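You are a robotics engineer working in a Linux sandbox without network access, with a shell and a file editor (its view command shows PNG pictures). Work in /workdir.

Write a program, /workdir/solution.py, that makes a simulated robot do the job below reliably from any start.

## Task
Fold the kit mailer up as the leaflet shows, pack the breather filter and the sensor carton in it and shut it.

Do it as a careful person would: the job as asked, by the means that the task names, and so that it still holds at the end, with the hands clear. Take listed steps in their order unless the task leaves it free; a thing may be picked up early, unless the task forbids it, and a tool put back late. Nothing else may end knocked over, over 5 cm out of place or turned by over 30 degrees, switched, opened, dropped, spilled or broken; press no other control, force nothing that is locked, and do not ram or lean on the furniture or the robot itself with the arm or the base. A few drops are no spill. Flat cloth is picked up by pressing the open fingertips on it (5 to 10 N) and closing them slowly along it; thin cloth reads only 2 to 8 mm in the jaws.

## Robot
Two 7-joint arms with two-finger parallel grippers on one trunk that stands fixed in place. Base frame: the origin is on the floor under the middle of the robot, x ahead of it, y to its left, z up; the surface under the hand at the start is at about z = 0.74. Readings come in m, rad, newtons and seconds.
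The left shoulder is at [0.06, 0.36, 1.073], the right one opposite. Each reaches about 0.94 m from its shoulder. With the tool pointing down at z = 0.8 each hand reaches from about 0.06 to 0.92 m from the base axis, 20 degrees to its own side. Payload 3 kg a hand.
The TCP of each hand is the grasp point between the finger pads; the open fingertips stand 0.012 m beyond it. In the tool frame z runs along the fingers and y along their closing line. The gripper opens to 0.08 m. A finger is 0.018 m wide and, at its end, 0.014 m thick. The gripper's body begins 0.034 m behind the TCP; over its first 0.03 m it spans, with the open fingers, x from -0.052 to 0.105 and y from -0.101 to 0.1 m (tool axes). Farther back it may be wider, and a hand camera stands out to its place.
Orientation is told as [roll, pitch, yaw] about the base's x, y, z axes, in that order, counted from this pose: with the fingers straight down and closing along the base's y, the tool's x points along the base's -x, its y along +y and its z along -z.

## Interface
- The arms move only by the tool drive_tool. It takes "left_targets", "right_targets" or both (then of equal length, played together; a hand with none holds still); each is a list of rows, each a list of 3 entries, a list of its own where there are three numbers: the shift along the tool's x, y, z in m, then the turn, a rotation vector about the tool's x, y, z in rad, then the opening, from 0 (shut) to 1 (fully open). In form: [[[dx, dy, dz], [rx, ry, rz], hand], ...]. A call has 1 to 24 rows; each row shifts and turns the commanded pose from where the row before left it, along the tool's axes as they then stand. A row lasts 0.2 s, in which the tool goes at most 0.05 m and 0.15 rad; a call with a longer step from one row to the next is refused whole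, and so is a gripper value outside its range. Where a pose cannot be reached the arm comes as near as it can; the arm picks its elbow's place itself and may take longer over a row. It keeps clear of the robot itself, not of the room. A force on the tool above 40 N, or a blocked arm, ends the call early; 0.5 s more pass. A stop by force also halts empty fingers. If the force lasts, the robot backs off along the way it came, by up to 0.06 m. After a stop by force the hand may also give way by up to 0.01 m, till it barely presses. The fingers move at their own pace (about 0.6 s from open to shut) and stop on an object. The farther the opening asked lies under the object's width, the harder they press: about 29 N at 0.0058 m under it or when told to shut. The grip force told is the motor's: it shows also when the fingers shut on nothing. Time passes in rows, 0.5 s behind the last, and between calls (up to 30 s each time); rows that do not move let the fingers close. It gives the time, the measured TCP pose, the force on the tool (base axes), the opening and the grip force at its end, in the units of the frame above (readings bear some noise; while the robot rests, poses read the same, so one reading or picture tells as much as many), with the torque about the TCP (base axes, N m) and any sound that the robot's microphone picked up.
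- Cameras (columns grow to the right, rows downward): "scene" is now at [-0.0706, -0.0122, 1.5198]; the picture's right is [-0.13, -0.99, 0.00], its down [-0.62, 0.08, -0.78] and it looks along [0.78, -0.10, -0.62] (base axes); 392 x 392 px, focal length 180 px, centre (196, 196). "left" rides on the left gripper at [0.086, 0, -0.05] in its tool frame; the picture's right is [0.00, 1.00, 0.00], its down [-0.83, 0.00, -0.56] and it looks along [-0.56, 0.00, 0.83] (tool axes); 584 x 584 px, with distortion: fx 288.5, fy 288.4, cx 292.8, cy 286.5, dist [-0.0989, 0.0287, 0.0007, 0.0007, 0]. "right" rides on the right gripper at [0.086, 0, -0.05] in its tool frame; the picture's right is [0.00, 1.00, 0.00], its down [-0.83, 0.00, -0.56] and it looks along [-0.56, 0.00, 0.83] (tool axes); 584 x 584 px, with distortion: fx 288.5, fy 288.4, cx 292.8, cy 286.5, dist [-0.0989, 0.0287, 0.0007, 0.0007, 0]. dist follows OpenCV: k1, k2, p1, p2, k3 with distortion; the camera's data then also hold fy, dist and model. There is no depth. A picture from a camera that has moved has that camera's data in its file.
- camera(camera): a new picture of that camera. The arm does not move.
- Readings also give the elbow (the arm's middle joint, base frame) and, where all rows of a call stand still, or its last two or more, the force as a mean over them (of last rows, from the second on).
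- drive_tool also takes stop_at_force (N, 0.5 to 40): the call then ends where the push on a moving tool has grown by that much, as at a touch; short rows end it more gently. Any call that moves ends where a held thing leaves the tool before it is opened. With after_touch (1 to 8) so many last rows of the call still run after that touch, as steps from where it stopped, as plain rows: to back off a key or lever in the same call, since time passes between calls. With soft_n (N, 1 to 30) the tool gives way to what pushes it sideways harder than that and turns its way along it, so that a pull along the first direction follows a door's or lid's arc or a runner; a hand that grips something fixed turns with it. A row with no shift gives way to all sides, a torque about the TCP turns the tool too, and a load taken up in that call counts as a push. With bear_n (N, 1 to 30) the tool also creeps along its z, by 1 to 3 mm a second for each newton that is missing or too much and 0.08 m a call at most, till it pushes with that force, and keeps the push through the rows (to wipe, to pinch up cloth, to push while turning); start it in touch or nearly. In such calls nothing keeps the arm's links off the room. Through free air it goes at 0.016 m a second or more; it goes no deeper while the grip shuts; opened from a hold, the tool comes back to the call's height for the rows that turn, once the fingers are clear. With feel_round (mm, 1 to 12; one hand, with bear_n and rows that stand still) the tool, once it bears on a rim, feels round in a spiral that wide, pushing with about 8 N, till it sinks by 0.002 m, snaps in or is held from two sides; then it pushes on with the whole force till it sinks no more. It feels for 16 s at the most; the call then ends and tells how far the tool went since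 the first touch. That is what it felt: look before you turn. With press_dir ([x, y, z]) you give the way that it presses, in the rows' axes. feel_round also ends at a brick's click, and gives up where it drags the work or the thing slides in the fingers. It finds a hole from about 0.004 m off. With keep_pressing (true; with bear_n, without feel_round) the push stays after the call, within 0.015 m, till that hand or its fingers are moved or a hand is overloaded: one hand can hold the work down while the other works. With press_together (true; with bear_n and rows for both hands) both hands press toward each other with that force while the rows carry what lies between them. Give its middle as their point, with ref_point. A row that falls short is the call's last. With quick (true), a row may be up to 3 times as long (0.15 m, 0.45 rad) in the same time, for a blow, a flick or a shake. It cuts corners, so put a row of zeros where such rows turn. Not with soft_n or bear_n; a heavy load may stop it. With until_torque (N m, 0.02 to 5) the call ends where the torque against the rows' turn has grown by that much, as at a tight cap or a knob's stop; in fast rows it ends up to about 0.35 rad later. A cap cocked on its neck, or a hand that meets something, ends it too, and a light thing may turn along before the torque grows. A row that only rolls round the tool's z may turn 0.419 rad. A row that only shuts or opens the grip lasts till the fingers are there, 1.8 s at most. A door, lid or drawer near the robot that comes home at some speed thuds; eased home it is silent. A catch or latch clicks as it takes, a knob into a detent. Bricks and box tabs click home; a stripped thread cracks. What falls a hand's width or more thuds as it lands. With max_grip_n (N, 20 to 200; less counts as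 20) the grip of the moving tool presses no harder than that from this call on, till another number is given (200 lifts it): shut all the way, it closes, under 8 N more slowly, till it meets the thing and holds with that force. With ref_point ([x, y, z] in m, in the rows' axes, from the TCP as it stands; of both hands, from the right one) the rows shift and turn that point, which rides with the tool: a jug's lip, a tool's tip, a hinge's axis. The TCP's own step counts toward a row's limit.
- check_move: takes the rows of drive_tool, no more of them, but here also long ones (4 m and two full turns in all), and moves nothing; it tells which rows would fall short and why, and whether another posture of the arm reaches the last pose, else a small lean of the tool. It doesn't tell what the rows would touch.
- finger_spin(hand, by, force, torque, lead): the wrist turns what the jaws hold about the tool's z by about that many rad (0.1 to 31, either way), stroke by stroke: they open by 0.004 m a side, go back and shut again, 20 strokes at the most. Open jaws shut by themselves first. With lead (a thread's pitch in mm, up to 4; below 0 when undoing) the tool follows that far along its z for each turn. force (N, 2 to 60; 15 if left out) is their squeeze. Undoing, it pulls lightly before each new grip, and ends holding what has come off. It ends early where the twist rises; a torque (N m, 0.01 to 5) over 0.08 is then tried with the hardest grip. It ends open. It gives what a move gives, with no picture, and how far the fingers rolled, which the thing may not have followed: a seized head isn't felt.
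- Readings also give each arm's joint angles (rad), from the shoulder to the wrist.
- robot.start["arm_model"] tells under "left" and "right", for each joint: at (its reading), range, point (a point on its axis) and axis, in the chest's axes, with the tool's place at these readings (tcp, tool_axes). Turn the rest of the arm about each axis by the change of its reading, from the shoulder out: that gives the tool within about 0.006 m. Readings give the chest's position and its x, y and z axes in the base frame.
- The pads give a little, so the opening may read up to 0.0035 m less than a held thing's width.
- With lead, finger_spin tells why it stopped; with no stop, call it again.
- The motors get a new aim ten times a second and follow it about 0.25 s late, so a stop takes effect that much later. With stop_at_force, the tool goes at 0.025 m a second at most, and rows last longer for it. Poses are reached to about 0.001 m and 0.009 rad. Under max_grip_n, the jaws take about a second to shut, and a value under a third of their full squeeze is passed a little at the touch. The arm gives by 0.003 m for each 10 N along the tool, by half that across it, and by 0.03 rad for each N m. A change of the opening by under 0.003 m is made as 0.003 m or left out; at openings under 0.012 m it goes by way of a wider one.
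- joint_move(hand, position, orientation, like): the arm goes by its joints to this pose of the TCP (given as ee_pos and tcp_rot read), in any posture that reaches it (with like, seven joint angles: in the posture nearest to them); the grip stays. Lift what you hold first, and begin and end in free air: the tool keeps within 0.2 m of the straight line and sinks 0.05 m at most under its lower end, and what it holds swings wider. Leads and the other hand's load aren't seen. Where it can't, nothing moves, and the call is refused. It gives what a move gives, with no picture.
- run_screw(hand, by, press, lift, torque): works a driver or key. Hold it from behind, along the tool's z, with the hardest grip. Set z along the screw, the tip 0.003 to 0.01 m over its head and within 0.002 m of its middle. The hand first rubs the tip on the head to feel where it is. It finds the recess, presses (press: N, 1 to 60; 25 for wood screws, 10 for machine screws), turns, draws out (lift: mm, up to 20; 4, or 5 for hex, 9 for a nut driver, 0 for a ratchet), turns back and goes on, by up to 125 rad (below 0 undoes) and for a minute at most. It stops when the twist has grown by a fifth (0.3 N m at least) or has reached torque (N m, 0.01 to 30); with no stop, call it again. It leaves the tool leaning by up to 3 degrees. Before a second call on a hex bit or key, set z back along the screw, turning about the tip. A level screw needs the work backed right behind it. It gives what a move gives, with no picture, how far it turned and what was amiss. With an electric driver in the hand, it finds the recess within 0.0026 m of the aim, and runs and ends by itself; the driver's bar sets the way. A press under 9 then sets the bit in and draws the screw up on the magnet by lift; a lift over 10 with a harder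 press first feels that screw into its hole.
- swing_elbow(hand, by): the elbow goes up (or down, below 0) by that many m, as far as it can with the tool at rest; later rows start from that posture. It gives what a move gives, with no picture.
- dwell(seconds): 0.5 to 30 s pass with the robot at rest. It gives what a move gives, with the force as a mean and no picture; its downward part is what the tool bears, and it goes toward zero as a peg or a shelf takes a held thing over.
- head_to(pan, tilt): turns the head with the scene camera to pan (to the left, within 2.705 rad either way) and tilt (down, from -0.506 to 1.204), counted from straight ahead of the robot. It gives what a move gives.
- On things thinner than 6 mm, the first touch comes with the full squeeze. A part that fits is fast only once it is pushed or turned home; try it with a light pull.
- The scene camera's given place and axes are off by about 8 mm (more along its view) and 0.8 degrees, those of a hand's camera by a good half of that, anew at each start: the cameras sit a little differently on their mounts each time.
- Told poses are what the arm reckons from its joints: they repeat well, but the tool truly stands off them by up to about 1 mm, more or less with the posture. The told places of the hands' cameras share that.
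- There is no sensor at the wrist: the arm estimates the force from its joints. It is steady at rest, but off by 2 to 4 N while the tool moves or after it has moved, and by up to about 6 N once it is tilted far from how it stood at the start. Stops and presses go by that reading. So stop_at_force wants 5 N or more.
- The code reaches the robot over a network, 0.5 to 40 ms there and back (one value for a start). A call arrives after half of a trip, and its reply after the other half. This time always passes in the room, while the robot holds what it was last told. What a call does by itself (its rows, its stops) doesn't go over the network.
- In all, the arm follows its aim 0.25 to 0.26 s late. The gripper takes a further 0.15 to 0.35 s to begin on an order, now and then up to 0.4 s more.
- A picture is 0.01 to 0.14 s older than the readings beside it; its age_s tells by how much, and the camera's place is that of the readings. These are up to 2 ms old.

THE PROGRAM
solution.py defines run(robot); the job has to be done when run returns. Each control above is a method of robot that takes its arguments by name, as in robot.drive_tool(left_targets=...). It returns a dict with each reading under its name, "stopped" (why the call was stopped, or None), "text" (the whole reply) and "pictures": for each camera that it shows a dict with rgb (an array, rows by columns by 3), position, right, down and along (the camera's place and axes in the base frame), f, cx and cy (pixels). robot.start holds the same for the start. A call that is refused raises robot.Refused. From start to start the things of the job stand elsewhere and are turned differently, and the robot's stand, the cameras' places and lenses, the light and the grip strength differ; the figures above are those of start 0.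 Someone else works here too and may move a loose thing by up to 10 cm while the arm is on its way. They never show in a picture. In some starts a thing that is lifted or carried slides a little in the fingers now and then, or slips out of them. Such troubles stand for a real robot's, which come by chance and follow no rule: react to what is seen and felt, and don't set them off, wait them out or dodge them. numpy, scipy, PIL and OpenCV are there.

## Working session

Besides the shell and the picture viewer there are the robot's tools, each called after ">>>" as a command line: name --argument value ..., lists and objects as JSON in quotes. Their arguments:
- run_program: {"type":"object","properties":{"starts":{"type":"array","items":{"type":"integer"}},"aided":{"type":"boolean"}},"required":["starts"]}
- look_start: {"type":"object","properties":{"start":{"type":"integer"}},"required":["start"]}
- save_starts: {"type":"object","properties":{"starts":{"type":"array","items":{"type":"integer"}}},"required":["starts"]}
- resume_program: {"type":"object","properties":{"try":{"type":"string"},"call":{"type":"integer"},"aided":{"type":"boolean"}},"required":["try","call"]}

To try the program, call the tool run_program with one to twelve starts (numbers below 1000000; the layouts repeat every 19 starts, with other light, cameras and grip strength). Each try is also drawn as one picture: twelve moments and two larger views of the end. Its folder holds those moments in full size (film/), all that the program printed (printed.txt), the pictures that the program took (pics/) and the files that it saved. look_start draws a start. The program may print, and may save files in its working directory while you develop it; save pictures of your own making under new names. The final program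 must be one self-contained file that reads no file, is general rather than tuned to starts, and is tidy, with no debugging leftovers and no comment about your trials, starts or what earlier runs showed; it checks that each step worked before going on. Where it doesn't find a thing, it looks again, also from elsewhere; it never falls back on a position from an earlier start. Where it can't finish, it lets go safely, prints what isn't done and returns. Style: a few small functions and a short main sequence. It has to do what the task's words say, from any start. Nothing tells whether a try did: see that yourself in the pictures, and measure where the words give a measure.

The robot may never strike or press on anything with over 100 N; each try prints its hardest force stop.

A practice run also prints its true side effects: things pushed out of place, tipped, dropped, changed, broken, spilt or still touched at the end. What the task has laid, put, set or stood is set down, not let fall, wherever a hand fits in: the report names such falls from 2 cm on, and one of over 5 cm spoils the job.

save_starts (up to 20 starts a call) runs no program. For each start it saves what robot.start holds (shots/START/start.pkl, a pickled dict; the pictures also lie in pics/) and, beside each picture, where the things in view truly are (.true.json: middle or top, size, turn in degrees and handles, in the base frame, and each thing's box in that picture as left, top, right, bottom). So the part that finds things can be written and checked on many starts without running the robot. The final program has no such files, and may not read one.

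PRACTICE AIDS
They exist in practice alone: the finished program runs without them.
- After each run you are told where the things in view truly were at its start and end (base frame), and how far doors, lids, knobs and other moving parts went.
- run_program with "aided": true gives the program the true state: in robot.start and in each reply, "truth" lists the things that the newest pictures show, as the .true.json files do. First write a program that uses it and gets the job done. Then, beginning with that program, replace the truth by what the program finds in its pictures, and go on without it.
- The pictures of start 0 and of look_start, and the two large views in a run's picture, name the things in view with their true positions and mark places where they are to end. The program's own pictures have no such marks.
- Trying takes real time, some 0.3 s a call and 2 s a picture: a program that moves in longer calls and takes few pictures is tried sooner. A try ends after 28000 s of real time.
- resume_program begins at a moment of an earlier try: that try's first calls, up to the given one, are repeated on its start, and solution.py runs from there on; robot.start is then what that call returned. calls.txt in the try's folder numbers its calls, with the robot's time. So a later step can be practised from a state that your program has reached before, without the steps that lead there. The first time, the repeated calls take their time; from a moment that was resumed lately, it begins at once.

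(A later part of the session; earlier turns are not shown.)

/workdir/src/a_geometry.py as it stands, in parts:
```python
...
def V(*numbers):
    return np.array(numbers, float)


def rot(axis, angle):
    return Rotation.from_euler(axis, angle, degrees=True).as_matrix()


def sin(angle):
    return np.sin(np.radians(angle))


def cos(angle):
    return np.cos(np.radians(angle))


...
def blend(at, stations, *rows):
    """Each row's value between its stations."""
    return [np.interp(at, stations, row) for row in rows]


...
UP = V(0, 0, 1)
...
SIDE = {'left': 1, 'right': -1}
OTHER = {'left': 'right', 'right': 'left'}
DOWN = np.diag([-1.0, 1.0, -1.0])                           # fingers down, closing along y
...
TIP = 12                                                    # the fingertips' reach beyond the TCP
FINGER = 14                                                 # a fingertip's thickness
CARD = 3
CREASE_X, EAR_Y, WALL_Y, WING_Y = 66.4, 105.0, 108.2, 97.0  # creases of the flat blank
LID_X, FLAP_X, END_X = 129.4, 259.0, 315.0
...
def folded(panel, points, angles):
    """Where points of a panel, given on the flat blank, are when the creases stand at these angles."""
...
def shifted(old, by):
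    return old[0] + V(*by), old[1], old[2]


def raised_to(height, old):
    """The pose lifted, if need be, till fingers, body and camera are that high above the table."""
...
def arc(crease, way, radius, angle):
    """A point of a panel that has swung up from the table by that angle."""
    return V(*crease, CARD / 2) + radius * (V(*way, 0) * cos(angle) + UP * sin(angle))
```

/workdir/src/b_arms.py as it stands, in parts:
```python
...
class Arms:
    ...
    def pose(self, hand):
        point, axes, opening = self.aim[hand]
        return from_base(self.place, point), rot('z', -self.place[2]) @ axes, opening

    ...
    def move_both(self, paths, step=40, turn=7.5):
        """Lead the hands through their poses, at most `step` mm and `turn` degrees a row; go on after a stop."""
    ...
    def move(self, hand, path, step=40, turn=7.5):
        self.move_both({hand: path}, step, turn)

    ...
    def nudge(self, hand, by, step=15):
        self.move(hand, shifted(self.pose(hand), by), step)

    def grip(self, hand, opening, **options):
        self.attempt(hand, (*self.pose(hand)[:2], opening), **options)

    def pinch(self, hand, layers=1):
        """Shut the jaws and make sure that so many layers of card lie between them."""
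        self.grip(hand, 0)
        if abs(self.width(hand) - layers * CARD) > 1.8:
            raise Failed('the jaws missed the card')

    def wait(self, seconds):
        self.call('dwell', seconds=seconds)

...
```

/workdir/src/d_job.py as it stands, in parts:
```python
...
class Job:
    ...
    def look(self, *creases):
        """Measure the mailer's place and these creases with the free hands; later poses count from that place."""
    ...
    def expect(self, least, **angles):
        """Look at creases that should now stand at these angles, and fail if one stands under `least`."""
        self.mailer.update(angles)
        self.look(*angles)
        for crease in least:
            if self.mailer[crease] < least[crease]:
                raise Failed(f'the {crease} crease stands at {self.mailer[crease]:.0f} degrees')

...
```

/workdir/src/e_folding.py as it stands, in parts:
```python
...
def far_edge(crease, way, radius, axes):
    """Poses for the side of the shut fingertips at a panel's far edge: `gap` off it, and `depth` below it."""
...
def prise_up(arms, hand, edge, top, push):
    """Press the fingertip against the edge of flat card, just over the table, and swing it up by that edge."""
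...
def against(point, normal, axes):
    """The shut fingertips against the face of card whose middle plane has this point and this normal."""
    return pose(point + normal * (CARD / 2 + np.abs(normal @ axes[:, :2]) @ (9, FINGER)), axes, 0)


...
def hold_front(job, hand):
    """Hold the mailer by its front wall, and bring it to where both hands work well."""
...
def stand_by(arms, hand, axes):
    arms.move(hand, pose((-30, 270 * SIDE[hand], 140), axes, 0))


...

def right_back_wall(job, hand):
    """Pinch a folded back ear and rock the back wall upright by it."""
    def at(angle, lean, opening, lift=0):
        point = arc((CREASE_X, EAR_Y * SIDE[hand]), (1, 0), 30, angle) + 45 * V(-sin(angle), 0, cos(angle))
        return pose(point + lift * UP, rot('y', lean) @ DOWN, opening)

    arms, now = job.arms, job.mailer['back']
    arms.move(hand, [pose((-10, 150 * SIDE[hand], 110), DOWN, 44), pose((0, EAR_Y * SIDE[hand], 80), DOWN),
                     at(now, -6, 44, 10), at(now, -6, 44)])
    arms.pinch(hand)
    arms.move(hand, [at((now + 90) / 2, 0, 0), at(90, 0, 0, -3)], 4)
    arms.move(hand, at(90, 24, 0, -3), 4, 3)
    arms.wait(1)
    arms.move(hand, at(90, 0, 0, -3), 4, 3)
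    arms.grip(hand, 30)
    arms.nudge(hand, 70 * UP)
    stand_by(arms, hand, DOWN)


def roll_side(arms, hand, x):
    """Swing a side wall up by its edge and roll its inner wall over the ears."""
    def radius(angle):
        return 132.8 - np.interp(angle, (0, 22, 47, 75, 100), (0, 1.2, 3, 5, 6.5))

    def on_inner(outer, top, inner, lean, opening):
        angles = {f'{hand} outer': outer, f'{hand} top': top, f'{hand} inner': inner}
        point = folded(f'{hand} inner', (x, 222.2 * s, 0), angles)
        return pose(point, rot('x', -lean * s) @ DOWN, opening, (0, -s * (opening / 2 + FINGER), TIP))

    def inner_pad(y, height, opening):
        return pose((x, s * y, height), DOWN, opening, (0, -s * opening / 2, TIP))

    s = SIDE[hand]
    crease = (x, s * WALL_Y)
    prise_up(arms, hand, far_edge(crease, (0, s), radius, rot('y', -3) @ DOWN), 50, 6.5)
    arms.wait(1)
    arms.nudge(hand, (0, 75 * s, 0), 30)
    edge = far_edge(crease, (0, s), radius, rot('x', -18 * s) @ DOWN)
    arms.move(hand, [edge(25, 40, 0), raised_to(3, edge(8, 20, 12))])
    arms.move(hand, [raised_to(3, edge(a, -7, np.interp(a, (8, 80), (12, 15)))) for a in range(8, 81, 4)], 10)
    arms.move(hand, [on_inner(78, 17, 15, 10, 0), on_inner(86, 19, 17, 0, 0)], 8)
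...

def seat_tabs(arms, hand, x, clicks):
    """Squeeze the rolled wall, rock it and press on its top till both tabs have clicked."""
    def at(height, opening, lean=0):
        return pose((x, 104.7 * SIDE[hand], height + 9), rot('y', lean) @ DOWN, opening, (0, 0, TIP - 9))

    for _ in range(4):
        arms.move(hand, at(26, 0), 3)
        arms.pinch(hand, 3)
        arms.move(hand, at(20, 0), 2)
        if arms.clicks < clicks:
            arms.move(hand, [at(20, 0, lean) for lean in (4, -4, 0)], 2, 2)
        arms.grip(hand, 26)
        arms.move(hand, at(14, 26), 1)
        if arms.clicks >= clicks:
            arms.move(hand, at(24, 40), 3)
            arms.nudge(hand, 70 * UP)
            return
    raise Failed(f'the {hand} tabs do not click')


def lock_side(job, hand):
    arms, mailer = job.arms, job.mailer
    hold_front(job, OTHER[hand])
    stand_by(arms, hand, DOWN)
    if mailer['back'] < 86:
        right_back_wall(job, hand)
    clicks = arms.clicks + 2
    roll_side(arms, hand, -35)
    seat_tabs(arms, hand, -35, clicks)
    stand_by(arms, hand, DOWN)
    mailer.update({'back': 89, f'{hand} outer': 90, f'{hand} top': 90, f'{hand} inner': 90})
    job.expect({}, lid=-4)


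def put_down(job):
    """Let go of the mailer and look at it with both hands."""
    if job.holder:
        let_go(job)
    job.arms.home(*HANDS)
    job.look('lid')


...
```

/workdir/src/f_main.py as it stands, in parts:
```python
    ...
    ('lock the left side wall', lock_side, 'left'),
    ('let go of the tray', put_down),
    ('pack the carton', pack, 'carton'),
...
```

```bash
cd /workdir; grep -H "stopped" runs/0[6-8]*/log.txt | cut -c1-250; grep -c stopped runs/0[0-5]*/log.txt | grep -v ":0" | tr '\n' ' '
```

```text
runs/066_start0/log.txt:  55 ! trial:1200 stopped in row 5 (left hand): the force on the tool passed its limit at 40 N (the readings are from after the stop); the commanded pose is now the mea
runs/066_start0/log.txt:  74 ! trial:1200 stopped in row 2 (left hand): the force on the tool passed its limit at 40 N (the readings are from after the stop); the commanded pose is now the mea
runs/066_start0/log.txt:  106 ! trial:1200 stopped in row 4 (left hand): the force on the tool passed its limit at 40 N (the readings are from after the stop); the commanded pose is now the mea
runs/067_start0/log.txt:  38 ! trial:1198 stopped in row 4 (left hand): the force on the tool changed by as much as was asked; the commanded pose now lies on the row's line, as far along as th
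runs/067_start0/log.txt:  41 ! trial:1198 stopped in row 4 (left hand): the force on the tool changed by as much as was asked; the commanded pose now lies on the row's line, as far along as th
runs/067_start0/log.txt:  44 ! trial:1198 stopped in row 6 (left hand): the force on the tool changed by as much as was asked; the commanded pose now lies on the row's line, as far along as th
runs/067_start0/log.txt:  47 ! trial:1198 stopped in row 6 (left hand): the force on the tool changed by as much as was asked; the commanded pose now lies on the row's line, as far along as th
runs/067_start0/log.txt:  50 ! trial:1198 stopped in row 11 (left hand): the force on the tool changed by as much as was asked; the commanded pose now lies on the row's line, as far along as t
runs/067_start0/log.txt:  53 ! trial:1198 stopped in row 11 (left hand): the force on the tool changed by as much as was asked; the commanded pose now lies on the row's line, as far along as t
runs/067_start0/log.txt:  56 ! trial:1198 stopped in row 11 (left hand): the force on the tool changed by as much as was asked; the commanded pose now lies on the row's line, as far along as t
runs/067_start0/log.txt:  59 ! trial:1198 stopped in row 12 (left hand): the force on the tool changed by as much as was asked; the commanded pose now lies on the row's line, as far along as t
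runs/067_start0/log.txt:  63 ! trial:1198 stopped in row 5 (left hand): the force on the tool changed by as much as was asked; the commanded pose now lies on the row's line, as far along as th
runs/067_start0/log.txt:  67 ! trial:1198 stopped in row 2 (left hand): the force on the tool changed by as much as was asked; the commanded pose now lies on the row's line, as far along as th
runs/067_start0/log.txt:  71 ! trial:1198 stopped in row 17 (left hand): the force on the tool changed by as much as was asked; the commanded pose now lies on the row's line, as far along as t
runs/067_start0/log.txt:  75 ! trial:1198 stopped in row 16 (left hand): the force on the tool changed by as much as was asked; the commanded pose now lies on the row's line, as far along as t
runs/067_start0/log.txt:  79 ! trial:1198 stopped in row 4 (left hand): the force on the tool changed by as much as was asked; the commanded pose now lies on the row's line, as far along as th
runs/067_start0/log.txt:  82 ! trial:1198 stopped in row 4 (left hand): the force on the tool changed by as much as was asked; the commanded pose now lies on the row's line, as far along as th
runs/067_start0/log.txt:  85 ! trial:1198 stopped in row 6 (left hand): the force on the tool changed by as much as was asked; the commanded pose now lies on the row's line, as far along as th
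runs/067_start0/log.txt:  88 ! trial:1198 stopped in row 6 (left hand): the force on the tool changed by as much as was asked; the commanded pose now lies on the row's line, as far along as th
runs/067_start0/log.txt:  91 ! trial:1198 stopped in row 6 (left hand): the force on the tool changed by as much as was asked; the commanded pose now lies on the row's line, as far along as th
runs/067_start0/log.txt:  94 ! trial:1198 stopped in row 7 (left hand): the force on the tool changed by as much as was asked; the commanded pose now lies on the row's line, as far along as th
runs/067_start0/log.txt:  97 ! trial:1198 stopped in row 7 (left hand): the force on the tool changed by as much as was asked; the commanded pose now lies on the row's line, as far along as th
runs/067_start0/log.txt:  100 ! trial:1198 stopped in row 8 (left hand): the force on the tool changed by as much as was asked; the commanded pose now lies on the row's line, as far along as th
runs/067_start0/log.txt:  103 ! trial:1198 stopped in row 14 (left hand): the force on the tool changed by as much as was asked; the commanded pose now lies on the row's line, as far along as t
runs/067_start0/log.txt:  106 ! trial:1198 stopped in row 17 (left hand): the force on the tool changed by as much as was asked; the commanded pose now lies on the row's line, as far along as t
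runs/067_start0/log.txt:  109 ! trial:1198 stopped in row 20 (left hand): the force on the tool changed by as much as was asked; the commanded pose now lies on the row's line, as far along as t
runs/067_start0/log.txt:  112 ! trial:1198 stopped in row 14 (left hand): the force on the tool changed by as much as was asked; the commanded pose now lies on the row's line, as far along as t
runs/067_start0/log.txt:  117 ! trial:1198 stopped in row 5 (right hand): the force on the tool changed by as much as was asked; the commanded pose now lies on the row's line, as far along as t
runs/067_start0/log.txt:  120 ! trial:1198 stopped in row 4 (right hand): the force on the tool changed by as much as was asked; the commanded pose now lies on the row's line, as far along as t
runs/067_start0/log.txt:  123 ! trial:1198 stopped in row 4 (right hand): the force on the tool changed by as much as was asked; the commanded pose now lies on the row's line, as far along as t
runs/067_start0/log.txt:  126 ! trial:1198 stopped in row 5 (right hand): the force on the tool changed by as much as was asked; the commanded pose now lies on the row's line, as far along as t
runs/067_start0/log.txt:  129 ! trial:1198 stopped in row 10 (right hand): the force on the tool changed by as much as was asked; the commanded pose now lies on the row's line, as far along as 
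runs/067_start0/log.txt:  132 ! trial:1198 stopped in row 11 (right hand): the force on the tool changed by as much as was asked; the commanded pose now lies on the row's line, as far along as 
runs/067_start0/log.txt:  135 ! trial:1198 stopped in row 8 (right hand): the force on the tool changed by as much as was asked; the commanded pose now lies on the row's line, as far along as t
runs/067_start0/log.txt:  138 ! trial:1198 stopped in row 9 (right hand): the force on the tool changed by as much as was asked; the commanded pose now lies on the row's line, as far along as t
runs/067_start0/log.txt:  142 ! trial:1198 stopped in row 15 (right hand): the force on the tool changed by as much as was asked; the commanded pose now lies on the row's line, as far along as 
runs/067_start0/log.txt:  146 ! trial:1198 stopped in row 16 (right hand): the force on the tool changed by as much as was asked; the commanded pose now lies on the row's line, as far along as 
runs/067_start0/log.txt:  150 ! trial:1198 stopped in row 4 (right hand): the force on the tool changed by as much as was asked; the commanded pose now lies on the row's line, as far along as t
runs/067_start0/log.txt:  153 ! trial:1198 stopped in row 16 (right hand): the force on the tool changed by as much as was asked; the commanded pose now lies on the row's line, as far along as 
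runs/067_start0/log.txt:  157 ! trial:1198 stopped in row 4 (right hand): the force on the tool changed by as much as was asked; the commanded pose now lies on the row's line, as far along as t
runs/067_start0/log.txt:  160 ! trial:1198 stopped in row 4 (right hand): the force on the tool changed by as much as was asked; the commanded pose now lies on the row's line, as far along as t
runs/067_start0/log.txt:  163 ! trial:1198 stopped in row 5 (right hand): the force on the tool changed by as much as was asked; the commanded pose now lies on the row's line, as far along as t
runs/067_start0/log.txt:  166 ! trial:1198 stopped in row 6 (right hand): the force on the tool changed by as much as was asked; the commanded pose now lies on the row's line, as far along as t
runs/067_start0/log.txt:  169 ! trial:1198 stopped in row 6 (right hand): the force on the tool changed by as much as was asked; the commanded pose now lies on the row's line, as far along as t
runs/067_start0/log.txt:  172 ! trial:1198 stopped in row 6 (right hand): the force on the tool changed by as much as was asked; the commanded pose now lies on the row's line, as far along as t
runs/067_start0/log.txt:  175 ! trial:1198 stopped in row 7 (right hand): the force on the tool changed by as much as was asked; the commanded pose now lies on the row's line, as far along as t
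runs/067_start0/log.txt:  178 ! trial:1198 stopped in row 7 (right hand): the force on the tool changed by as much as was asked; the commanded pose now lies on the row's line, as far along as t
runs/067_start0/log.txt:  181 ! trial:1198 stopped in row 14 (right hand): the force on the tool changed by as much as was asked; the commanded pose now lies on the row's line, as far along as 
runs/067_start0/log.txt:  184 ! trial:1198 stopped in row 16 (right hand): the force on the tool changed by as much as was asked; the commanded pose now lies on the row's line, as far along as 
runs/067_start0/log.txt:  187 ! trial:1198 stopped in row 23 (right hand): the force on the tool changed by as much as was asked; the commanded pose now lies on the row's line, as far along as 
runs/067_start0/log.txt:  190 ! trial:1198 stopped in row 18 (right hand): the force on the tool changed by as much as was asked; the commanded pose now lies on the row's line, as far along as 
runs/068_start0/log.txt:  108 ! trial:1198 stopped in row 4 (right hand): the force on the tool passed its limit at 40 N (the readings are from after the stop); the commanded pose is now the me
runs/068_start0/log.txt:  126 ! trial:1198 stopped in row 11 (right hand): the force on the tool passed its limit at 40 N (the readings are from after the stop); the commanded pose is now the m
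runs/069_start0/log.txt:  52 ! prise_up:637 stopped in row 10 (left hand): the force on the tool passed its limit at 46 N (the readings are from after the stop); the commanded pose is now the me
runs/070_start0/log.txt:  52 ! prise_up:638 stopped in row 3 (right hand): the force on the tool passed its limit at 40 N (the readings are from after the stop); the commanded pose is now the me
runs/072_start10/log.txt:  50 ! prise_up:637 stopped in row 15 (left hand): the force on the tool passed its limit at 40 N (the readings are from after the stop); the commanded pose is now the me
runs/072_start10/log.txt:  51 ! prise_up:637 stopped in row 8 (left hand): the force on the tool passed its limit at 40 N (the readings are from after the stop); the commanded pose is now the mea
runs/072_start13/log.txt:  52 ! prise_up:639 stopped in row 8 (left hand): the force on the tool passed its limit at 40 N (the readings are from after the stop); the commanded pose is now the mea
runs/072_start7/log.txt:  50 ! prise_up:637 stopped in row 17 (right hand): the force on the tool passed its limit at 40 N (the readings are from after the stop); the commanded pose is now the m
runs/072_start7/log.txt:  53 ! prise_up:639 stopped in row 13 (right hand): the force on the tool passed its limit at 54 N (the readings are from after the stop); the commanded pose is now the m
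runs/072_start7/log.txt:  54 ! prise_up:639 stopped in row 8 (right hand): the force on the tool passed its limit at 40 N (the readings are from after the stop); the commanded pose is now the me
runs/073_start13/log.txt:  50 ! prise_up:637 stopped in row 15 (left hand): the force on the tool passed its limit at 40 N (the readings are from after the stop); the commanded pose is now the me
runs/073_start7/log.txt:  50 ! prise_up:637 stopped in row 6 (left hand): the force on the tool passed its limit at 40 N (the readings are from after the stop); the commanded pose is now the mea
runs/073_start7/log.txt:  52 ! prise_up:638 stopped in row 2 (right hand): the force on the tool passed its limit at 40 N (the readings are from after the stop); the commanded pose is now the me
runs/074_start0/log.txt:  139 ! trial:1194 stopped in row 10 (right hand): the force on the tool passed its limit at 40 N (the readings are from after the stop); the commanded pose is now the m
runs/074_start0/log.txt:  352 ! trial:1194 stopped in row 4 (left hand): the force on the tool passed its limit at 40 N (the readings are from after the stop); the commanded pose is now the mea
runs/074_start0/log.txt:  353 ! trial:1194 stopped in row 12 (right hand): the force on the tool passed its limit at 43 N (the readings are from after the stop); the commanded pose is now the m
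runs/074_start0/log.txt:  354 ! trial:1194 stopped in row 12 (right hand): the force on the tool passed its limit at 41 N (the readings are from after the stop); the commanded pose is now the m
runs/075_start0/log.txt:  104 ! raise_back:700 stopped in row 13 (left hand): the force on the tool passed its limit at 43 N (the readings are from after the stop); the commanded pose is now the me
runs/016_start0/log.txt:1 runs/018_start0/log.txt:1 runs/021_start0/log.txt:1 runs/022_start0/log.txt:3 runs/025_start0/log.txt:1 runs/026_start0/log.txt:1 runs/028_start0/log.txt:1 runs/032_start0/log.txt:1 runs/037_start0/log.txt:1 runs/038_start0/log.txt:1 runs/039_start0/log.txt:1 runs/045_start0/log.txt:1 runs/049_start0/log.txt:1 runs/050_start0/log.txt:1 runs/054_start0/log.txt:1 runs/057_start0/log.txt:3 
```

```bash
cd /workdir; grep -H "stopped" runs/0[0-5]*/log.txt | cut -c1-220 | head -30; cat runs/083_start0/log.txt | cut -c1-200
```

```text
runs/016_start0/log.txt:   ! stops so far: 1, the hardest at 57 N stopped in row 3 (right hand): the force on the tool passed its limit at 57 N (the readings are from after the stop); the commanded pose is now the measur
runs/018_start0/log.txt:{'stopped': None, 'text': 'right hand would fall short: row 2 (row 2: the arm would meet the other arm; short by 0.098 m and 0.0 rad; no clear posture reaches the last pose from here)', 'right han
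runs/021_start0/log.txt:   ! stopped in row 10 (left hand): the force on the tool passed its limit at 46 N (the readings are from after the stop) (hand on the other arm); the commanded pose is now the measured one stoppe
runs/022_start0/log.txt:   ! stopped in row 4 (left hand): the force on the tool passed its limit at 40 N (the readings are from after the stop); the commanded pose is now the measured one stopped in row 4 (left hand): t
runs/022_start0/log.txt:   ! left hand out of reach, approached as far as the arm can: row 3 (row 3: the arm would meet the other arm; short by 0.03 m and 0.0 rad) the left forearm leant on something, up to 5 N stopped i
runs/022_start0/log.txt:   ! left hand out of reach, approached as far as the arm can: row 4 (row 4: the arm would meet the other arm; short by 0.003 m and 0.0 rad) stopped in row 4 (left hand): the arm was blocked (arm 
runs/025_start0/log.txt:   ! stopped in row 3 (right hand): the force on the tool passed its limit at 108 N (the readings are from after the stop); the commanded pose is now the measured one
runs/026_start0/log.txt:   ! stopped in row 1 (right hand): the force on the tool passed its limit at 40 N (the readings are from after the stop); the commanded pose is now the measured one
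runs/028_start0/log.txt:   ! stopped in row 2 (right hand): the force on the tool passed its limit at 40 N (the readings are from after the stop); the commanded pose is now the measured one
runs/032_start0/log.txt:   ! stopped in row 1 (left hand): the force on the tool passed its limit at 40 N (the readings are from after the stop); the commanded pose is now the measured one
runs/037_start0/log.txt:   ! stopped in row 7 (left hand): the arm was blocked (arm near the other arm); the commanded pose is now the measured one
runs/038_start0/log.txt:   ! stopped in row 6 (left hand): the force on the tool passed its limit at 120 N (the readings are from after the stop); the commanded pose is now the measured one
runs/039_start0/log.txt:   ! stopped in row 6 (left hand): the force on the tool passed its limit at 50 N (the readings are from after the stop); the commanded pose is now the measured one
runs/045_start0/log.txt:   ! stopped in row 13 (left hand): the force on the tool passed its limit at 59 N (the readings are from after the stop); the commanded pose is now the measured one
runs/049_start0/log.txt:   ! stopped in row 5 (left hand): the force on the tool passed its limit at 55 N (the readings are from after the stop); the commanded pose is now the measured one
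runs/050_start0/log.txt:   ! stopped in row 4 (left hand): the force on the tool passed its limit at 40 N (the readings are from after the stop); the commanded pose is now the measured one
runs/054_start0/log.txt:['stopped', 'text', 'clock', 'left_ee_pos', 'left_tcp_rot', 'left_wrist_force', 'left_mean force', 'left_moment', 'left_gripper_width', 'left_gripper_force', 'left_joint angles', 'left_elbow', 'ri
runs/057_start0/log.txt:   ! stopped in row 24 (right hand): the force on the tool passed its limit at 40 N (the readings are from after the stop); the commanded pose is now the measured one
runs/057_start0/log.txt:   ! stopped in row 3 (right hand): the force on the tool passed its limit at 61 N (the readings are from after the stop); the commanded pose is now the measured one
runs/057_start0/log.txt:   ! stopped in row 3 (right hand): the force on the tool passed its limit at 60 N (the readings are from after the stop); the commanded pose is now the measured one
== 5 raise the back wall call 82 t=152
  83 home:251 @[430.6  80.    0.2] l[ 90. 320. 249.] F[ 1. -1. -1.] r[  89. -480.  248.] F[-0.  0.  1.]
  86 raise_back:720 l[249.  40. 280.] F[-0. -1.  0.] r[   0. -192.  149.] F[-1. -1.  1.]
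  87 press_on:622 r[   0. -193.   22.] F[-2.  0. -0.]
  88 press_on:623 r[   1. -193.    7.] F[-1. -1.  0.]
  89 press_on:625 r[   1. -193.    5.] F[ 1. -2.  9.]
  90 press_on:627 r[   1. -192.    5.] F[-2. -5. 24.]
  91 press_on:627 r[   1. -193.    5.] F[-2.  1. 23.]
  92 press_on:627 r[   1. -193.    5.] F[-2.  0. 23.]
  93 prise_up:641 l[336. -50.   4.] F[-0. -0.  0.]
  94 prise_up:643 l[336. -50.   1.] F[-0.  0.  2.]
  95 prise_up:645 @[427.7  80.3   0.6] l[326. -47.   3.] F[12.  3.  0.]
  96 prise_up:646 l[326. -47.   6.] F[10.  4.  0.]
  97 prise_up:647 lid=36 flap=8 l[285. -48. 117.] F[8. 3. 4.]
  98 pull_back_up:702 lid=11 flap=1 l[333. -50.  78.] F[ 0.  0. -1.] NEAR l.body/flap -11
  99 pull_back_up:704 l[287. -20.  28.] F[ 1. -2. -0.]
  101 pull_back_up:705 back=8 lid=24 l[260. -21.  96.] F[ 1. -0. -1.]
  102 pull_back_up:706 back=6 flap=34 l[257. -22.  96.] F[-3. -2. -1.]
  104 pull_back_up:707 ro=-3 back=66 lid=16 flap=5 l[109. -21. 220.] F[-0. -2. -1.]
  105 pull_back_up:708 ro=-1 l[110. -21. 221.] F[ 1. -2. -1.]
  106 pull_back_up:709 back=47 lid=13 flap=2 l[110. -20. 281.] F[ 1.  1. -1.]
  107 raise_back:724 l[234. -21. 147.] F[-0. -1. -1.]
  108 raise_back:725 l[197. -21. 172.] F[-0. -1. -2.]
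  109 raise_back:725 back=55 l[166. -21. 192.] F[-0. -1. -1.]
  110 raise_back:725 back=64 l[132. -21. 206.] F[ 0. -1.  0.]
  111 raise_back:725 back=73 lid=16 l[ 95. -20. 215.] F[ 1. -1. -1.]
  112 raise_back:725 back=82 l[ 55. -21. 217.] F[-0. -2. -1.]
  113 raise_back:725 back=90 lid=20 l[ 18. -21. 211.] F[-0. -1. -1.]
  114 raise_back:725 back=99 l[-19. -21. 199.] F[ 0. -1. -1.]
  115 raise_back:725 back=103 lid=22 l[-36. -20. 191.] F[ 2. -1.  0.]
  116 raise_back:726 l[ -6. -20. 132.] F[-0.  0.  1.]
  117 raise_back:726 back=114 l[ 20. -21.  80.] F[-1. -2.  3.]
  118 raise_back:726 back=122 lid=18 l[ 33. -21.  57.] F[-1. -1.  4.]
  119 raise_back:727 back=133 lid=15 l[ 35. -21.  39.] F[ 2. -1.  1.]
  120 raise_back:727 rbe=-4 back=139 lbe=-4 l[ 31. -21.  35.] F[ 6. -0.  7.]
  121 raise_back:727 rbe=-9 back=142 lbe=-10 l[ 29. -21.  33.] F[ 7.  0. 10.]
  122 raise_back:728 rbe=-28 back=149 lid=11 lbe=-28 l[ 24. -21.  27.] F[ 5.  3. 23.]
  124 raise_back:730 rbe=-16 back=123 lbe=-16 l[ 42. -21.  48.] F[ 1. -1. -0.]
  125 raise_back:731 back=109 lid=14 l[-46. -20. 208.] F[ 1. -1.  0.]
  126 raise_back:731 back=90 l[ 34. -20. 234.] F[-1. -1.  0.]
  127 raise_back:731 l[118. -20. 231.] F[-1. -2.  0.]
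  128 raise_back:731 l[169. -20. 284.] F[-0. -1. -1.]
  129 home:251 l[ 85. 319. 249.] F[-0. -1. -0.]
  131 raise_back:733 r[   1. -194.  107.] F[-1. -0.  1.]
  132 home:251 r[  89. -476.  249.] F[-0.  1.  1.]
  134 views_from:451 l[ 31. 191. 380.] F[ 2. -1. -0.] r[  31. -189.  381.] F[ 0.  0. -1.]
  137 LOOK [429.3  79.6   0.4] err [ 0.3 -0.4  0.4] back=91(90) lid=13(14) front=78(79) flap=-0(1) n=377 2s
== 6 fold the left ears call 137 t=246
  138 take_hold:744 r[-76. -60.  43.] F[0. 1. 1.] NEAR r.body/flap -3
  139 take_hold:745 @[431.8  79.6   1.1] r[-67. -59.  44.] F[-0.  1.  1.]
  140 take_hold:746 back=86 front=90 @[428.6  78.    0.2] r[-67. -60.  44.] F[-0.  1.  1.]
  143 slide_to:783 @[519.6  13.4   0.3] r[  24. -125.   45.] F[-1.  1.  1.]
  147 LOOK [521.1  13.7   0.3] err [ 1.7  0.3 -0.1] back=89(86) lid=12(14) n=231 1s
  151 fold_ears:856 lfe=162 l[-41.  67.  38.] F[ 1. -0. -1.]
  153 fold_ears:858 lfe=89 l[-30. 135.  34.] F[ 1. -0. -0.]
  158 fold_ears:856 back=71 lbe=163 l[53. 68. 39.] F[-1.  0.  0.]
  160 fold_ears:858 lbe=91 l[ 34. 137.  33.] F[-0.  1.  1.]
  165 LOOK [521.7  13.    0.1] err [ 1.1 -0.4  0.4] back=74(73) lid=14(13) lfe=138(88) lbe=97(91) n=310 1s
== 7 fold the right ears call 165 t=307
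  168 take_hold:746 @[521.8  12.8  -0.6] l[-66.  60.  43.] F[-3.  1.  2.]
  177 fold_ears:856 rfe=171 @[525.8  14.6   1.1] r[-44. -68.  39.] F[ 0. -0.  1.]
  179 fold_ears:858 rfe=94 r[ -32. -136.   34.] F[0. 1. 1.]
  182 fold_ears:855 rbe=-4 back=46 @[529.   25.8   6.9] r[ 119. -139.   30.] F[ 13. -12.  15.]
  184 fold_ears:856 lid=11 @[525.8  15.8   0.5] r[ 51. -68.  38.] F[-2. -1.  1.]
  191 LOOK [526.2  14.6   0.2] err [ 0.6 -0.8 -0.1] back=44(44) lid=13(11) rfe=89(93) rbe=-2(-4) n=292 1s
PRINT fold the right ears: the right back ear crease stands at -2 degrees
  191 WITHDRAW
```

```bash
cd /workdir; python3 - <<'EOF'
import re
p='src/e_folding.py'; s=open(p).read()
a=s.index('def right_back_wall'); b=s.index('def seat_tabs')
s=s[:a]+'''def right_back_wall(job, hand):
    """Pinch a folded back ear and pull the back wall upright by it."""
    def at(angle, opening, lift=0):
        point = arc((CREASE_X, EAR_Y * SIDE[hand]), (1, 0), 32, angle) + 43 * V(-sin(angle), 0, cos(angle))
        return pose(point + lift * UP, rot('y', np.interp(angle, (70, 90), (0, -16))) @ DOWN, opening)

    arms, now = job.arms, job.mailer['back']
    arms.move(hand, [shifted(at(now, 44, 75), (-30, 40 * SIDE[hand], 0)), at(now, 44, 45), at(now, 44)], 25)
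    arms.pinch(hand)
    arms.move(hand, [at((now + 90) / 2, 0), at(90, 0), at(90, 0, -7)], 3, 3)
    arms.wait(1)
    arms.move(hand, at(90, 0, -2), 3)
    arms.grip(hand, 30)
    arms.nudge(hand, (-20, 0, 70))
    stand_by(arms, hand, DOWN)


def roll_side(arms, hand, x):
    """Kink a side wall by its edge, swing it up and roll its inner wall over the ears."""
    def radius(angle):
        return 132.8 - np.interp(angle, (0, 22, 47, 75, 100), (0, 1.2, 3, 5, 6.5))

    def catching(angle, gap):
        lean, depth = blend(angle, (8, 24, 80), (0, 18, 18), (10, 12, 15))
        return raised_to(1.5, far_edge(crease, (0, s), radius, rot('x', -lean * s) @ DOWN)(angle, gap, depth))

    def on_inner(outer, top, inner, lean, opening):
        angles = {f'{hand} outer': outer, f'{hand} top': top, f'{hand} inner': inner}
        point = folded(f'{hand} inner', (x, 222.2 * s, 0), angles)
        return pose(point, rot('x', -lean * s) @ DOWN, opening, (0, -s * (opening / 2 + FINGER), TIP))

    def inner_pad(y, height, opening):
        return pose((x, s * y, height), DOWN, opening, (0, -s * opening / 2, TIP))

    s = SIDE[hand]
    crease = (x, s * WALL_Y)
    prise_up(arms, hand, far_edge(crease, (0, s), radius, rot('y', -3) @ DOWN), 22, 6.5)
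    arms.nudge(hand, (0, 30 * s, 0), 10)
    arms.move(hand, [shifted(catching(0, 10), 12 * UP), catching(0, 10), catching(0, -4)], 6)
    arms.move(hand, [catching(a, -7) for a in range(8, 81, 4)], 10)
    arms.move(hand, [on_inner(78, 17, 15, 10, 0), on_inner(86, 19, 17, 0, 0)], 8)
    arms.move(hand, on_inner(86, 19, 17, 0, 56), 5)
    arms.move(hand, [on_inner(91, a, a, 0, 56) for a in (24, 30, 35, 40, 44.5)], 8)
    arms.move(hand, [inner_pad(68, 55, 56), inner_pad(66, 30, 56)], 6)
    arms.move(hand, [inner_pad(111 - opening, 26, opening) for opening in (48, 40, 32, 24, 16)], 1.5)


'''+s[b:]
s=s.replace("""    mailer.update({'back': 89, f'{hand} outer': 90, f'{hand} top': 90, f'{hand} inner': 90})
    job.expect({}, lid=-4)
""","""    mailer.update({'back': 90, f'{hand} outer': 90, f'{hand} top': 90, f'{hand} inner': 90})
    job.look('lid')


def open_lid(job):
    \"\"\"Push the lid back till it stands clear of the tray, and let go of the mailer.\"\"\"
    def at(lid):
        point = folded('lid', (FLAP_X - 12, 30 * SIDE[hand], CARD / 2), {'back': 90, 'lid': lid})
        return against(point, V(-cos(lid), 0, -sin(lid)), rot('y', min(0, -lid - 15)) @ DOWN)

    arms, hand, lid = job.arms, 'left', job.mailer['lid']
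    hold_front(job, OTHER[hand])
    arms.move(hand, [shifted(at(lid + 12), (0, 200 * SIDE[hand], 0)), at(lid + 12)])
    arms.move(hand, [at(a) for a in np.linspace(lid, -28, 10)], 12)
    arms.wait(1)
    arms.move(hand, [at(-10), at(10), shifted(at(10), (0, 200 * SIDE[hand], 0))], 25)
    put_down(job)
""")
open(p,'w').write(s)
p='src/f_main.py'; s=open(p).read()
s=s.replace("('let go of the tray', put_down),","('push the lid back', open_lid),")
open(p,'w').write(s)
EOF
./mk2 from=085_start0:8 v=lock,push chunk=prise_up,roll_side last=11
```

```text
resume at call 194
```

>>> resume_program --try "085_start0" --call 194 --aided true

```text
start 0: the program ran to its end; ended at 429 s after 47 calls; force stops 0; side effects: sk box front is still touched; sk box right front ear is still touched; picture: runs/086_start0/film.png
truly, at the start (base frame, m): kit mailer middle [0.53, 0.05, 0.741], turned -93.0 degrees; breather filter middle [0.686, 0.25, 0.76], turned 163.0 degrees; kit mailer inside top [0.534, 0.05, 0.743], turned -93.0 degrees; sensor carton middle [0.662, -0.178, 0.754], turned 0.0 degrees; kit mailer right back ear middle [0.62, -0.089, 0.741], turned to 0.0 degrees (shut 90.0, open 0.0); kit mailer right inner wall middle [0.519, -0.159, 0.741], turned to 0.0 degrees (shut 90.0, open 0.0); kit mailer right wall top middle [0.521, -0.124, 0.741], turned to 0.0 degrees (shut 90.0, open 0.0); kit mailer right lid wing middle [0.72, -0.08, 0.741], turned to 0.0 degrees (shut 90.0, open 0.0); kit mailer right outer wall middle [0.523, -0.09, 0.741], turned to 0.0 degrees (shut 90.0, open 0.0); kit mailer left front ear middle [0.44, 0.19, 0.741], turned to -0.0 degrees (shut 90.0, open 0.0); kit mailer left outer wall middle [0.537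, 0.19, 0.741], turned to 0.0 degrees (shut 90.0, open 0.0); kit mailer left wall top middle [0.538, 0.225, 0.741], turned to 0.0 degrees (shut 90.0, open 0.0); kit mailer left inner wall middle [0.54, 0.259, 0.741], turned to 0.0 degrees (shut 90.0, open 0.0); kit mailer back wall middle [0.628, 0.045, 0.741], turned to -0.0 degrees (shut 90.0, open 0.0); kit mailer right front ear middle [0.426, -0.08, 0.741], turned to -0.0 degrees (shut 90.0, open 0.0); kit mailer lid middle [0.724, 0.041, 0.741], turned to -0.0 degrees (shut 90.0, open 0.0)
truly, at the end (base frame, m): kit mailer middle [0.526, 0.015, 0.742], turned -90.0 degrees; breather filter middle [0.587, 0.43, 0.76], turned 163.0 degrees; kit mailer inside top [0.53, 0.015, 0.743], turned -90.0 degrees; sensor carton middle [0.588, -0.43, 0.754], turned 0.0 degrees; kit mailer right front ear middle [0.489, -0.09, 0.772], turned to 89.9 degrees (shut 90.0, open 0.0); kit mailer left front ear middle [0.49, 0.12, 0.772], turned to 89.2 degrees (shut 90.0, open 0.0); kit mailer right outer wall middle [0.526, -0.125, 0.742], turned to 0.0 degrees (shut 90.0, open 0.0); kit mailer front wall middle [0.459, 0.015, 0.773], turned to 89.7 degrees (shut 90.0, open 0.0); kit mailer right back ear middle [0.563, -0.094, 0.772], turned to 83.6 degrees (shut 90.0, open 0.0); kit mailer right wall top middle [0.526, -0.16, 0.742], turned to 2.7 degrees (shut 90.0, open 0.0); kit mailer right inner wall middle [0.526, -0.193, 0.75], turned to 13.0 degrees (shut 90.0, open 0.0); kit mailer left outer wall middle [0.526, 0.155, 0.742], turned to 0.0 degrees (shut 90.0, open 0.0); kit mailer left back ear middle [0.564, 0.121, 0.772], turned to 86.1 degrees (shut 90.0, open 0.0); kit mailer right lid wing middle [0.583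, -0.106, 0.87], turned to 0.1 degrees (shut 90.0, open 0.0); kit mailer left wall top middle [0.526, 0.189, 0.742], turned to 0.0 degrees (shut 90.0, open 0.0); kit mailer back wall middle [0.593, 0.014, 0.773], turned to 88.7 degrees (shut 90.0, open 0.0)
truly, parts that move: kit mailer right back ear turns from 90 (shut) to 0 (open) degrees: 0 at the start, -16.2 to 153.3 on the way, 83.6 at the end; kit mailer right inner wall turns from 90 (shut) to 0 (open) degrees: 0 at the start, -0.4 to 35.4 on the way, 13 at the end; kit mailer right wall top turns from 90 (shut) to 0 (open) degrees: 0 at the start, -0.2 to 18.3 on the way, 2.7 at the end; kit mailer right lid wing turns from 90 (shut) to 0 (open) degrees: 0 at the start, 0 to 0.1 on the way, 0.1 at the end; kit mailer right outer wall turns from 90 (shut) to 0 (open) degrees: 0 at the start, 0 to 5.7 on the way, 0 at the end; kit mailer left front ear turns from 90 (shut) to 0 (open) degrees: -0 at the start, -8.7 to 163.6 on the way, 89.2 at the end; kit mailer left outer wall turns from 90 (shut) to 0 (open) degrees: 0 at the start, 0 to 0.1 on the way, 0 at the end; kit mailer left wall top turns from 90 (shut) to 0 (open) degrees: 0 at the start, 0 to 0 on the way, 0 at the end
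lock the right side wall: the jaws missed the card
```

```bash
cd /workdir; ./lg 1 170
```

```text
runs/086_start0
== 8 lock the right side wall call 194 t=366
  195 stand_by:845 @[525.7  14.   -0.1] r[ -31. -270.  139.] F[-0. -0.  1.]
  196 right_back_wall:889 r[  32. -106.   42.] F[-0.  1.  1.]
  197 right_back_wall:890 rbe=90 r[  31. -106.   42.] F[-1.  1.  1.]
  198 right_back_wall:891 back=90 lid=10 r[  23. -105.   32.] F[-7. -3. 14.]
  200 right_back_wall:893 r[  23. -105.   33.] F[-1. -1.  3.]
  201 right_back_wall:894 rbe=84 r[  23. -105.   31.] F[-1. -0. -1.]
  202 right_back_wall:895 r[   3. -106.  102.] F[-0.  1. -2.]
  203 stand_by:845 r[ -30. -270.  140.] F[0. 1. 1.]
  204 prise_up:641 r[ -36. -263.    3.] F[-1.  1.  0.]
  205 prise_up:643 r[ -36. -263.    1.] F[-4. -0.  8.]
  206 prise_up:645 @[526.4  17.    0.2] r[ -35. -254.    1.] F[  1. -12.   1.]
  207 prise_up:646 r[ -35. -254.    4.] F[  0. -11.   1.]
  208 prise_up:647 r[ -35. -253.    6.] F[  1. -12.  -0.]
  209 prise_up:647 ri=4 rt=4 r[ -35. -252.   11.] F[  1. -10.   0.]
  210 prise_up:647 ri=6 rt=6 r[ -35. -251.   16.] F[ 1. -8.  1.]
  211 prise_up:647 r[ -34. -250.   21.] F[ 3. -8.  1.]
  212 prise_up:647 ri=11 rt=11 r[ -35. -248.   26.] F[ 0. -8.  2.]
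  213 prise_up:647 r[ -35. -247.   31.] F[ 0. -7.  1.]
  214 prise_up:647 ro=3 r[ -35. -245.   36.] F[ 2. -7.  1.]
  215 prise_up:647 r[ -35. -244.   41.] F[ 0. -6.  1.]
  216 prise_up:647 ri=14 rt=14 ro=6 r[ -35. -242.   46.] F[-0. -5. -1.]
  217 prise_up:647 r[ -35. -240.   48.] F[-2. -4.  0.]
  218 roll_side:919 ri=-0 rt=0 ro=0 r[ -36. -268.   48.] F[-1.  1. -1.]
  219 roll_side:920 r[ -35. -254.    1.] F[-1. -8.  1.]
  220 roll_side:921 ri=6 rt=7 r[ -35. -250.   16.] F[  1. -12.   3.]
  221 roll_side:921 ri=14 rt=15 r[ -34. -243.   31.] F[  1. -10.   3.]
  222 roll_side:921 ri=29 rt=18 r[ -34. -233.   46.] F[ 0. -6.  1.]
  223 roll_side:921 ri=35 ro=5 r[ -34. -222.   60.] F[ 1. -3.  1.]
  224 roll_side:921 ri=13 rt=3 ro=0 r[ -35. -209.   72.] F[-0.  1.  0.]
  225 roll_side:921 r[ -35. -195.   84.] F[-1. -0.  0.]
  226 roll_side:921 r[ -35. -180.   92.] F[-1.  0.  1.]
  227 roll_side:921 r[ -35. -163.  100.] F[ 1. -1.  1.]
  228 roll_side:921 @[526.2  14.8   0. ] r[ -35. -146.  105.] F[-1. -1. -0.]
  229 roll_side:921 r[ -35. -137.  106.] F[-1. -1.  0.]
  230 roll_side:922 r[ -35. -103.  108.] F[-0.  0. -0.]
  231 roll_side:923 r[ -35. -132.  109.] F[-1.  1.  0.]
  232 roll_side:924 r[ -35. -110.   93.] F[1. 0. 0.]
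  233 roll_side:924 r[ -35. -103.   78.] F[-1. -1.  1.]
  234 roll_side:924 r[ -35. -102.   71.] F[-0. -0.  1.]
  235 roll_side:925 r[-35. -96.  30.] F[-1.  0.  0.]
  236 roll_side:926 r[-36. -92.  26.] F[ 0. -0. -1.]
  237 roll_side:926 r[ -36. -100.   25.] F[-1.  1.  1.]
  238 roll_side:926 r[ -36. -104.   26.] F[-1.  1.  0.]
  239 seat_tabs:935 r[ -36. -106.   26.] F[-1. -0.  0.]
  240 seat_tabs:936 r[ -36. -106.   26.] F[-4. -1.  5.]
PRINT lock the right side wall: the jaws missed the card
  240 WITHDRAW
```

```bash
cd /workdir; python3 - <<'EOF'
p='src/e_folding.py'; s=open(p).read()
a=s.index('    prise_up(arms, hand, far_edge(crease, (0, s), radius, rot'); b=s.index("    arms.move(hand, [on_inner(78")
s=s[:a]+'''    holding = arms.pose(OTHER[hand])
    arms.move(hand, [shifted(catching(0, 12), 60 * UP), shifted(catching(0, 12), 12 * UP)])
    arms.move_both({hand: catching(0, 12), OTHER[hand]: shifted(holding, 23 * UP)}, 3)
    arms.move(hand, catching(0, -4), 2)
    arms.move_both({hand: catching(7, -5), OTHER[hand]: holding}, 3)
    arms.move(hand, [catching(a, -6) for a in range(12, 81, 4)], 10)
'''+s[b:]
s=s.replace("raised_to(1.5, far_edge","raised_to(2.5, far_edge").replace("Kink a side wall by its edge, swing it up and roll its inner wall over the ears.","Catch a side wall's edge while the other hand lifts the mailer, swing it up and roll it over the ears.")
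open(p,'w').write(s)
EOF
./mk2 from=085_start0:8 v=lock,push chunk=roll_side last=11
```

```text
resume at call 194
```

>>> resume_program --try "085_start0" --call 194 --aided true

```text
start 0: the program ran to its end; ended at 415 s after 34 calls; force stops 0; side effects: sk box front is still touched; sk box right side is still touched; sk box right inner is still touched; picture: runs/087_start0/film.png
truly, at the start (base frame, m): kit mailer middle [0.53, 0.05, 0.741], turned -93.0 degrees; breather filter middle [0.686, 0.25, 0.76], turned 163.0 degrees; kit mailer inside top [0.534, 0.05, 0.743], turned -93.0 degrees; sensor carton middle [0.662, -0.178, 0.754], turned 0.0 degrees; kit mailer right back ear middle [0.62, -0.089, 0.741], turned to 0.0 degrees (shut 90.0, open 0.0); kit mailer right inner wall middle [0.519, -0.159, 0.741], turned to 0.0 degrees (shut 90.0, open 0.0); kit mailer right wall top middle [0.521, -0.124, 0.741], turned to 0.0 degrees (shut 90.0, open 0.0); kit mailer right lid wing middle [0.72, -0.08, 0.741], turned to 0.0 degrees (shut 90.0, open 0.0); kit mailer right outer wall middle [0.523, -0.09, 0.741], turned to 0.0 degrees (shut 90.0, open 0.0); kit mailer left front ear middle [0.44, 0.19, 0.741], turned to -0.0 degrees (shut 90.0, open 0.0); kit mailer left outer wall middle [0.537, 0.19, 0.741], turned to 0.0 degrees (shut 90.0, open 0.0); kit mailer left wall top middle [0.538, 0.225, 0.741], turned to 0.0 degrees (shut 90.0, open 0.0); kit mailer left inner wall middle [0.54, 0.259, 0.741], turned to 0.0 degrees (shut 90.0, open 0.0); kit mailer back wall middle [0.628, 0.045, 0.741], turned to -0.0 degrees (shut 90.0, open 0.0); kit mailer right front ear middle [0.426, -0.08, 0.741], turned to -0.0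 degrees (shut 90.0, open 0.0); kit mailer lid middle [0.724, 0.041, 0.741], turned to -0.0 degrees (shut 90.0, open 0.0)
truly, at the end (base frame, m): kit mailer middle [0.526, 0.013, 0.741], turned -90.0 degrees; breather filter middle [0.587, 0.43, 0.76], turned 163.0 degrees; kit mailer inside top [0.53, 0.013, 0.743], turned -90.0 degrees; sensor carton middle [0.588, -0.43, 0.754], turned 0.0 degrees; kit mailer right front ear middle [0.489, -0.092, 0.772], turned to 89.6 degrees (shut 90.0, open 0.0); kit mailer right inner wall middle [0.526, -0.08, 0.775], turned to 77.7 degrees (shut 90.0, open 0.0); kit mailer right outer wall middle [0.526, -0.095, 0.773], turned to 89.3 degrees (shut 90.0, open 0.0); kit mailer right wall top middle [0.526, -0.092, 0.805], turned to 87.1 degrees (shut 90.0, open 0.0); kit mailer left front ear middle [0.488, 0.119, 0.772], turned to 89.2 degrees (shut 90.0, open 0.0); kit mailer front wall middle [0.459, 0.013, 0.773], turned to 89.3 degrees (shut 90.0, open 0.0); kit mailer right back ear middle [0.564, -0.092, 0.774], turned to 89.5 degrees (shut 90.0, open 0.0); kit mailer left outer wall middle [0.525, 0.153, 0.742], turned to 0.1 degrees (shut 90.0, open 0.0); kit mailer left back ear middle [0.564, 0.12, 0.774], turned to 86.1 degrees (shut 90.0, open 0.0); kit mailer right lid wing middle [0.589, -0.107, 0.87], turned to 0.1 degrees (shut 90.0, open 0.0); kit mailer back wall middle [0.594, 0.014, 0.773], turned to 86.1 degrees (shut 90.0, open 0.0); kit mailer lid middle [0.589, 0.014, 0.869], turned to 10.7 degrees (shut 90.0, open 0.0)
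truly, parts that move: kit mailer right back ear turns from 90 (shut) to 0 (open) degrees: 0 at the start, 0 to 91 on the way, 89.5 at the end; kit mailer right inner wall turns from 90 (shut) to 0 (open) degrees: 0 at the start, 0 to 77.7 on the way, 77.7 at the end; kit mailer right wall top turns from 90 (shut) to 0 (open) degrees: 0 at the start, -0.2 to 98.9 on the way, 87.1 at the end; kit mailer right lid wing turns from 90 (shut) to 0 (open) degrees: 0 at the start, 0 to 0.1 on the way, 0.1 at the end; kit mailer right outer wall turns from 90 (shut) to 0 (open) degrees: 0 at the start, 0 to 90.5 on the way, 89.3 at the end; kit mailer left front ear turns from 90 (shut) to 0 (open) degrees: -0 at the start, -0 to 89.3 on the way, 89.2 at the end; kit mailer left outer wall turns from 90 (shut) to 0 (open) degrees: 0 at the start, 0 to 0.1 on the way, 0.1 at the end; kit mailer left wall top turns from 90 (shut) to 0 (open) degrees: 0 at the start, 0 to 0 on the way, 0 at the end
lock the right side wall: the jaws missed the card
```

```bash
cd /workdir; ./lg 1 170
```

```text
runs/087_start0
== 8 lock the right side wall call 194 t=366
  195 stand_by:845 @[525.7  14.   -0.1] r[ -31. -270.  139.] F[-0. -0.  1.]
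  196 right_back_wall:889 r[  32. -106.   42.] F[-0.  1.  1.]
  197 right_back_wall:890 rbe=90 r[  31. -106.   42.] F[-1.  1.  1.]
  198 right_back_wall:891 back=90 lid=10 r[  23. -105.   32.] F[-7. -3. 14.]
  200 right_back_wall:893 r[  23. -105.   33.] F[-2. -1.  4.]
  201 right_back_wall:894 rbe=84 r[  23. -106.   31.] F[-2.  0.  0.]
  202 right_back_wall:895 r[   3. -106.  101.] F[ 0.  1. -2.]
  203 stand_by:845 r[ -31. -270.  139.] F[0. 1. 1.]
  204 roll_side:919 r[ -36. -268.   15.] F[0. 1. 0.]
  205 roll_side:920 back=86 front=82 r[ -35. -267.    3.] F[-0. -1. -0.] l[-71.  57.  59.] F[-0.  0. -1.]
  206 roll_side:921 @[524.   17.6   0.1] t8 r[ -35. -253.    2.] F[ 1. -6.  0.]
  207 roll_side:922 ri=5 rt=5 ro=3 front=91 r[ -35. -251.    6.] F[ 1. -7.  0.] l[-70.  59.  40.] F[-2.  9.  9.]
  208 roll_side:923 ri=10 rt=11 ro=6 r[ -35. -244.   24.] F[ 0. -4.  0.]
  209 roll_side:923 ro=12 r[ -35. -237.   37.] F[ 1. -3.  1.]
  210 roll_side:923 rt=14 ro=19 r[ -35. -228.   53.] F[ 2. -3.  0.]
  211 roll_side:923 ri=14 ro=25 r[ -36. -216.   67.] F[-0. -3.  2.]
  212 roll_side:923 ro=34 r[ -36. -203.   79.] F[ 1. -2.  1.]
  213 roll_side:923 ri=11 ro=44 r[ -35. -188.   90.] F[-1. -3.  2.]
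  214 roll_side:923 ro=54 @[525.2  15.6   0.1] r[ -35. -173.   97.] F[-1. -2.  2.]
  215 roll_side:923 ri=8 ro=65 r[ -35. -156.  103.] F[ 0. -1.  3.]
  216 roll_side:923 rbe=87 rt=9 ro=76 r[ -35. -139.  106.] F[-0. -1.  1.]
  217 roll_side:924 rbe=91 rt=14 ro=90 r[ -35. -104.  109.] F[-1. -2. -1.]
  218 roll_side:925 rt=20 r[ -36. -131.  110.] F[-1. -0.  2.]
  219 roll_side:926 ri=12 rt=46 r[ -35. -109.   94.] F[-0. -3.  1.]
  220 roll_side:926 rt=65 r[ -36. -102.   79.] F[-0.  0.  3.]
  221 roll_side:926 rt=73 r[ -36. -101.   72.] F[1. 0. 4.]
  222 roll_side:927 ri=40 rt=94 r[-36. -94.  31.] F[-2.  1.  2.]
  223 roll_side:928 ri=43 rt=99 r[-36. -91.  27.] F[ 1.  0. -0.]
  224 ! roll_side:928 stopped in row 6 (right hand): the held thing left the tool; the commanded pose is now the measured one
  224 roll_side:928 ri=61 r[-36. -98.  27.] F[ 1. -0. -0.]
  225 roll_side:928 ri=68 rt=95 rfe=90 l[-71.  56.  39.] F[0. 0. 6.] r[ -35. -101.   27.] F[-3.  4.  2.]
  226 seat_tabs:937 ri=75 rt=89 r[ -35. -103.   27.] F[-3.  4.  2.]
  227 seat_tabs:938 ri=78 @[525.6  13.4   0.3] r[ -35. -103.   27.] F[-3.  4.  2.]
PRINT lock the right side wall: the jaws missed the card
  227 WITHDRAW
```

```bash
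cd /workdir; cat dev/x3.py | head -50; ls runs/087_start0 runs/087_start0/film; tail -12 runs/087_start0/calls.txt
```

```text
def trial(job):
    arms = job.arms
    def under_flap(angle, gap=0):
        point = arc((CREASE_X, 92 + gap), (1, 0), 212, angle)
        return pose(point, rot('x', -30) @ ACROSS['left'], 0, (-9, -FINGER, TIP - 18))
    for hand in HANDS: arms.settle(hand)
    arms.aim['left'] = (*arms.aim['left'][:2], 0); arms.aim['right'] = (arms.aim['right'][0] - 8 * UP, arms.aim['right'][1], 80)
    job.view('left')
    for a in (9, 11, 13, 15, 18, 22):
        arms.move('left', under_flap(a), 6)
        job.view('left'); log(a, D.A['back'], D.A['lid'], D.A['flap'], D.place)
STEPS = STEPS[:5] + (('trial', trial),)
runs/087_start0:
calls.txt
film
film.png
log.txt
pics
printed.txt
solution.py
state8.pkl

runs/087_start0/film:
00_366s.png
01_366s.png
02_366s.png
03_366s.png
04_385s.png
05_385s.png
06_407s.png
07_407s.png
08_415s.png
09_415s.png
10_415s.png
11_415s.png
217 399.5 s drive_tool
218 401.3 s drive_tool
219 402.8 s drive_tool
220 404.1 s drive_tool
221 404.8 s drive_tool
222 406.9 s drive_tool
223 409.2 s drive_tool
224 411.0 s drive_tool
225 412.8 s drive_tool
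226 414.0 s drive_tool
227 414.7 s drive_tool
228 414.7 s camera
```

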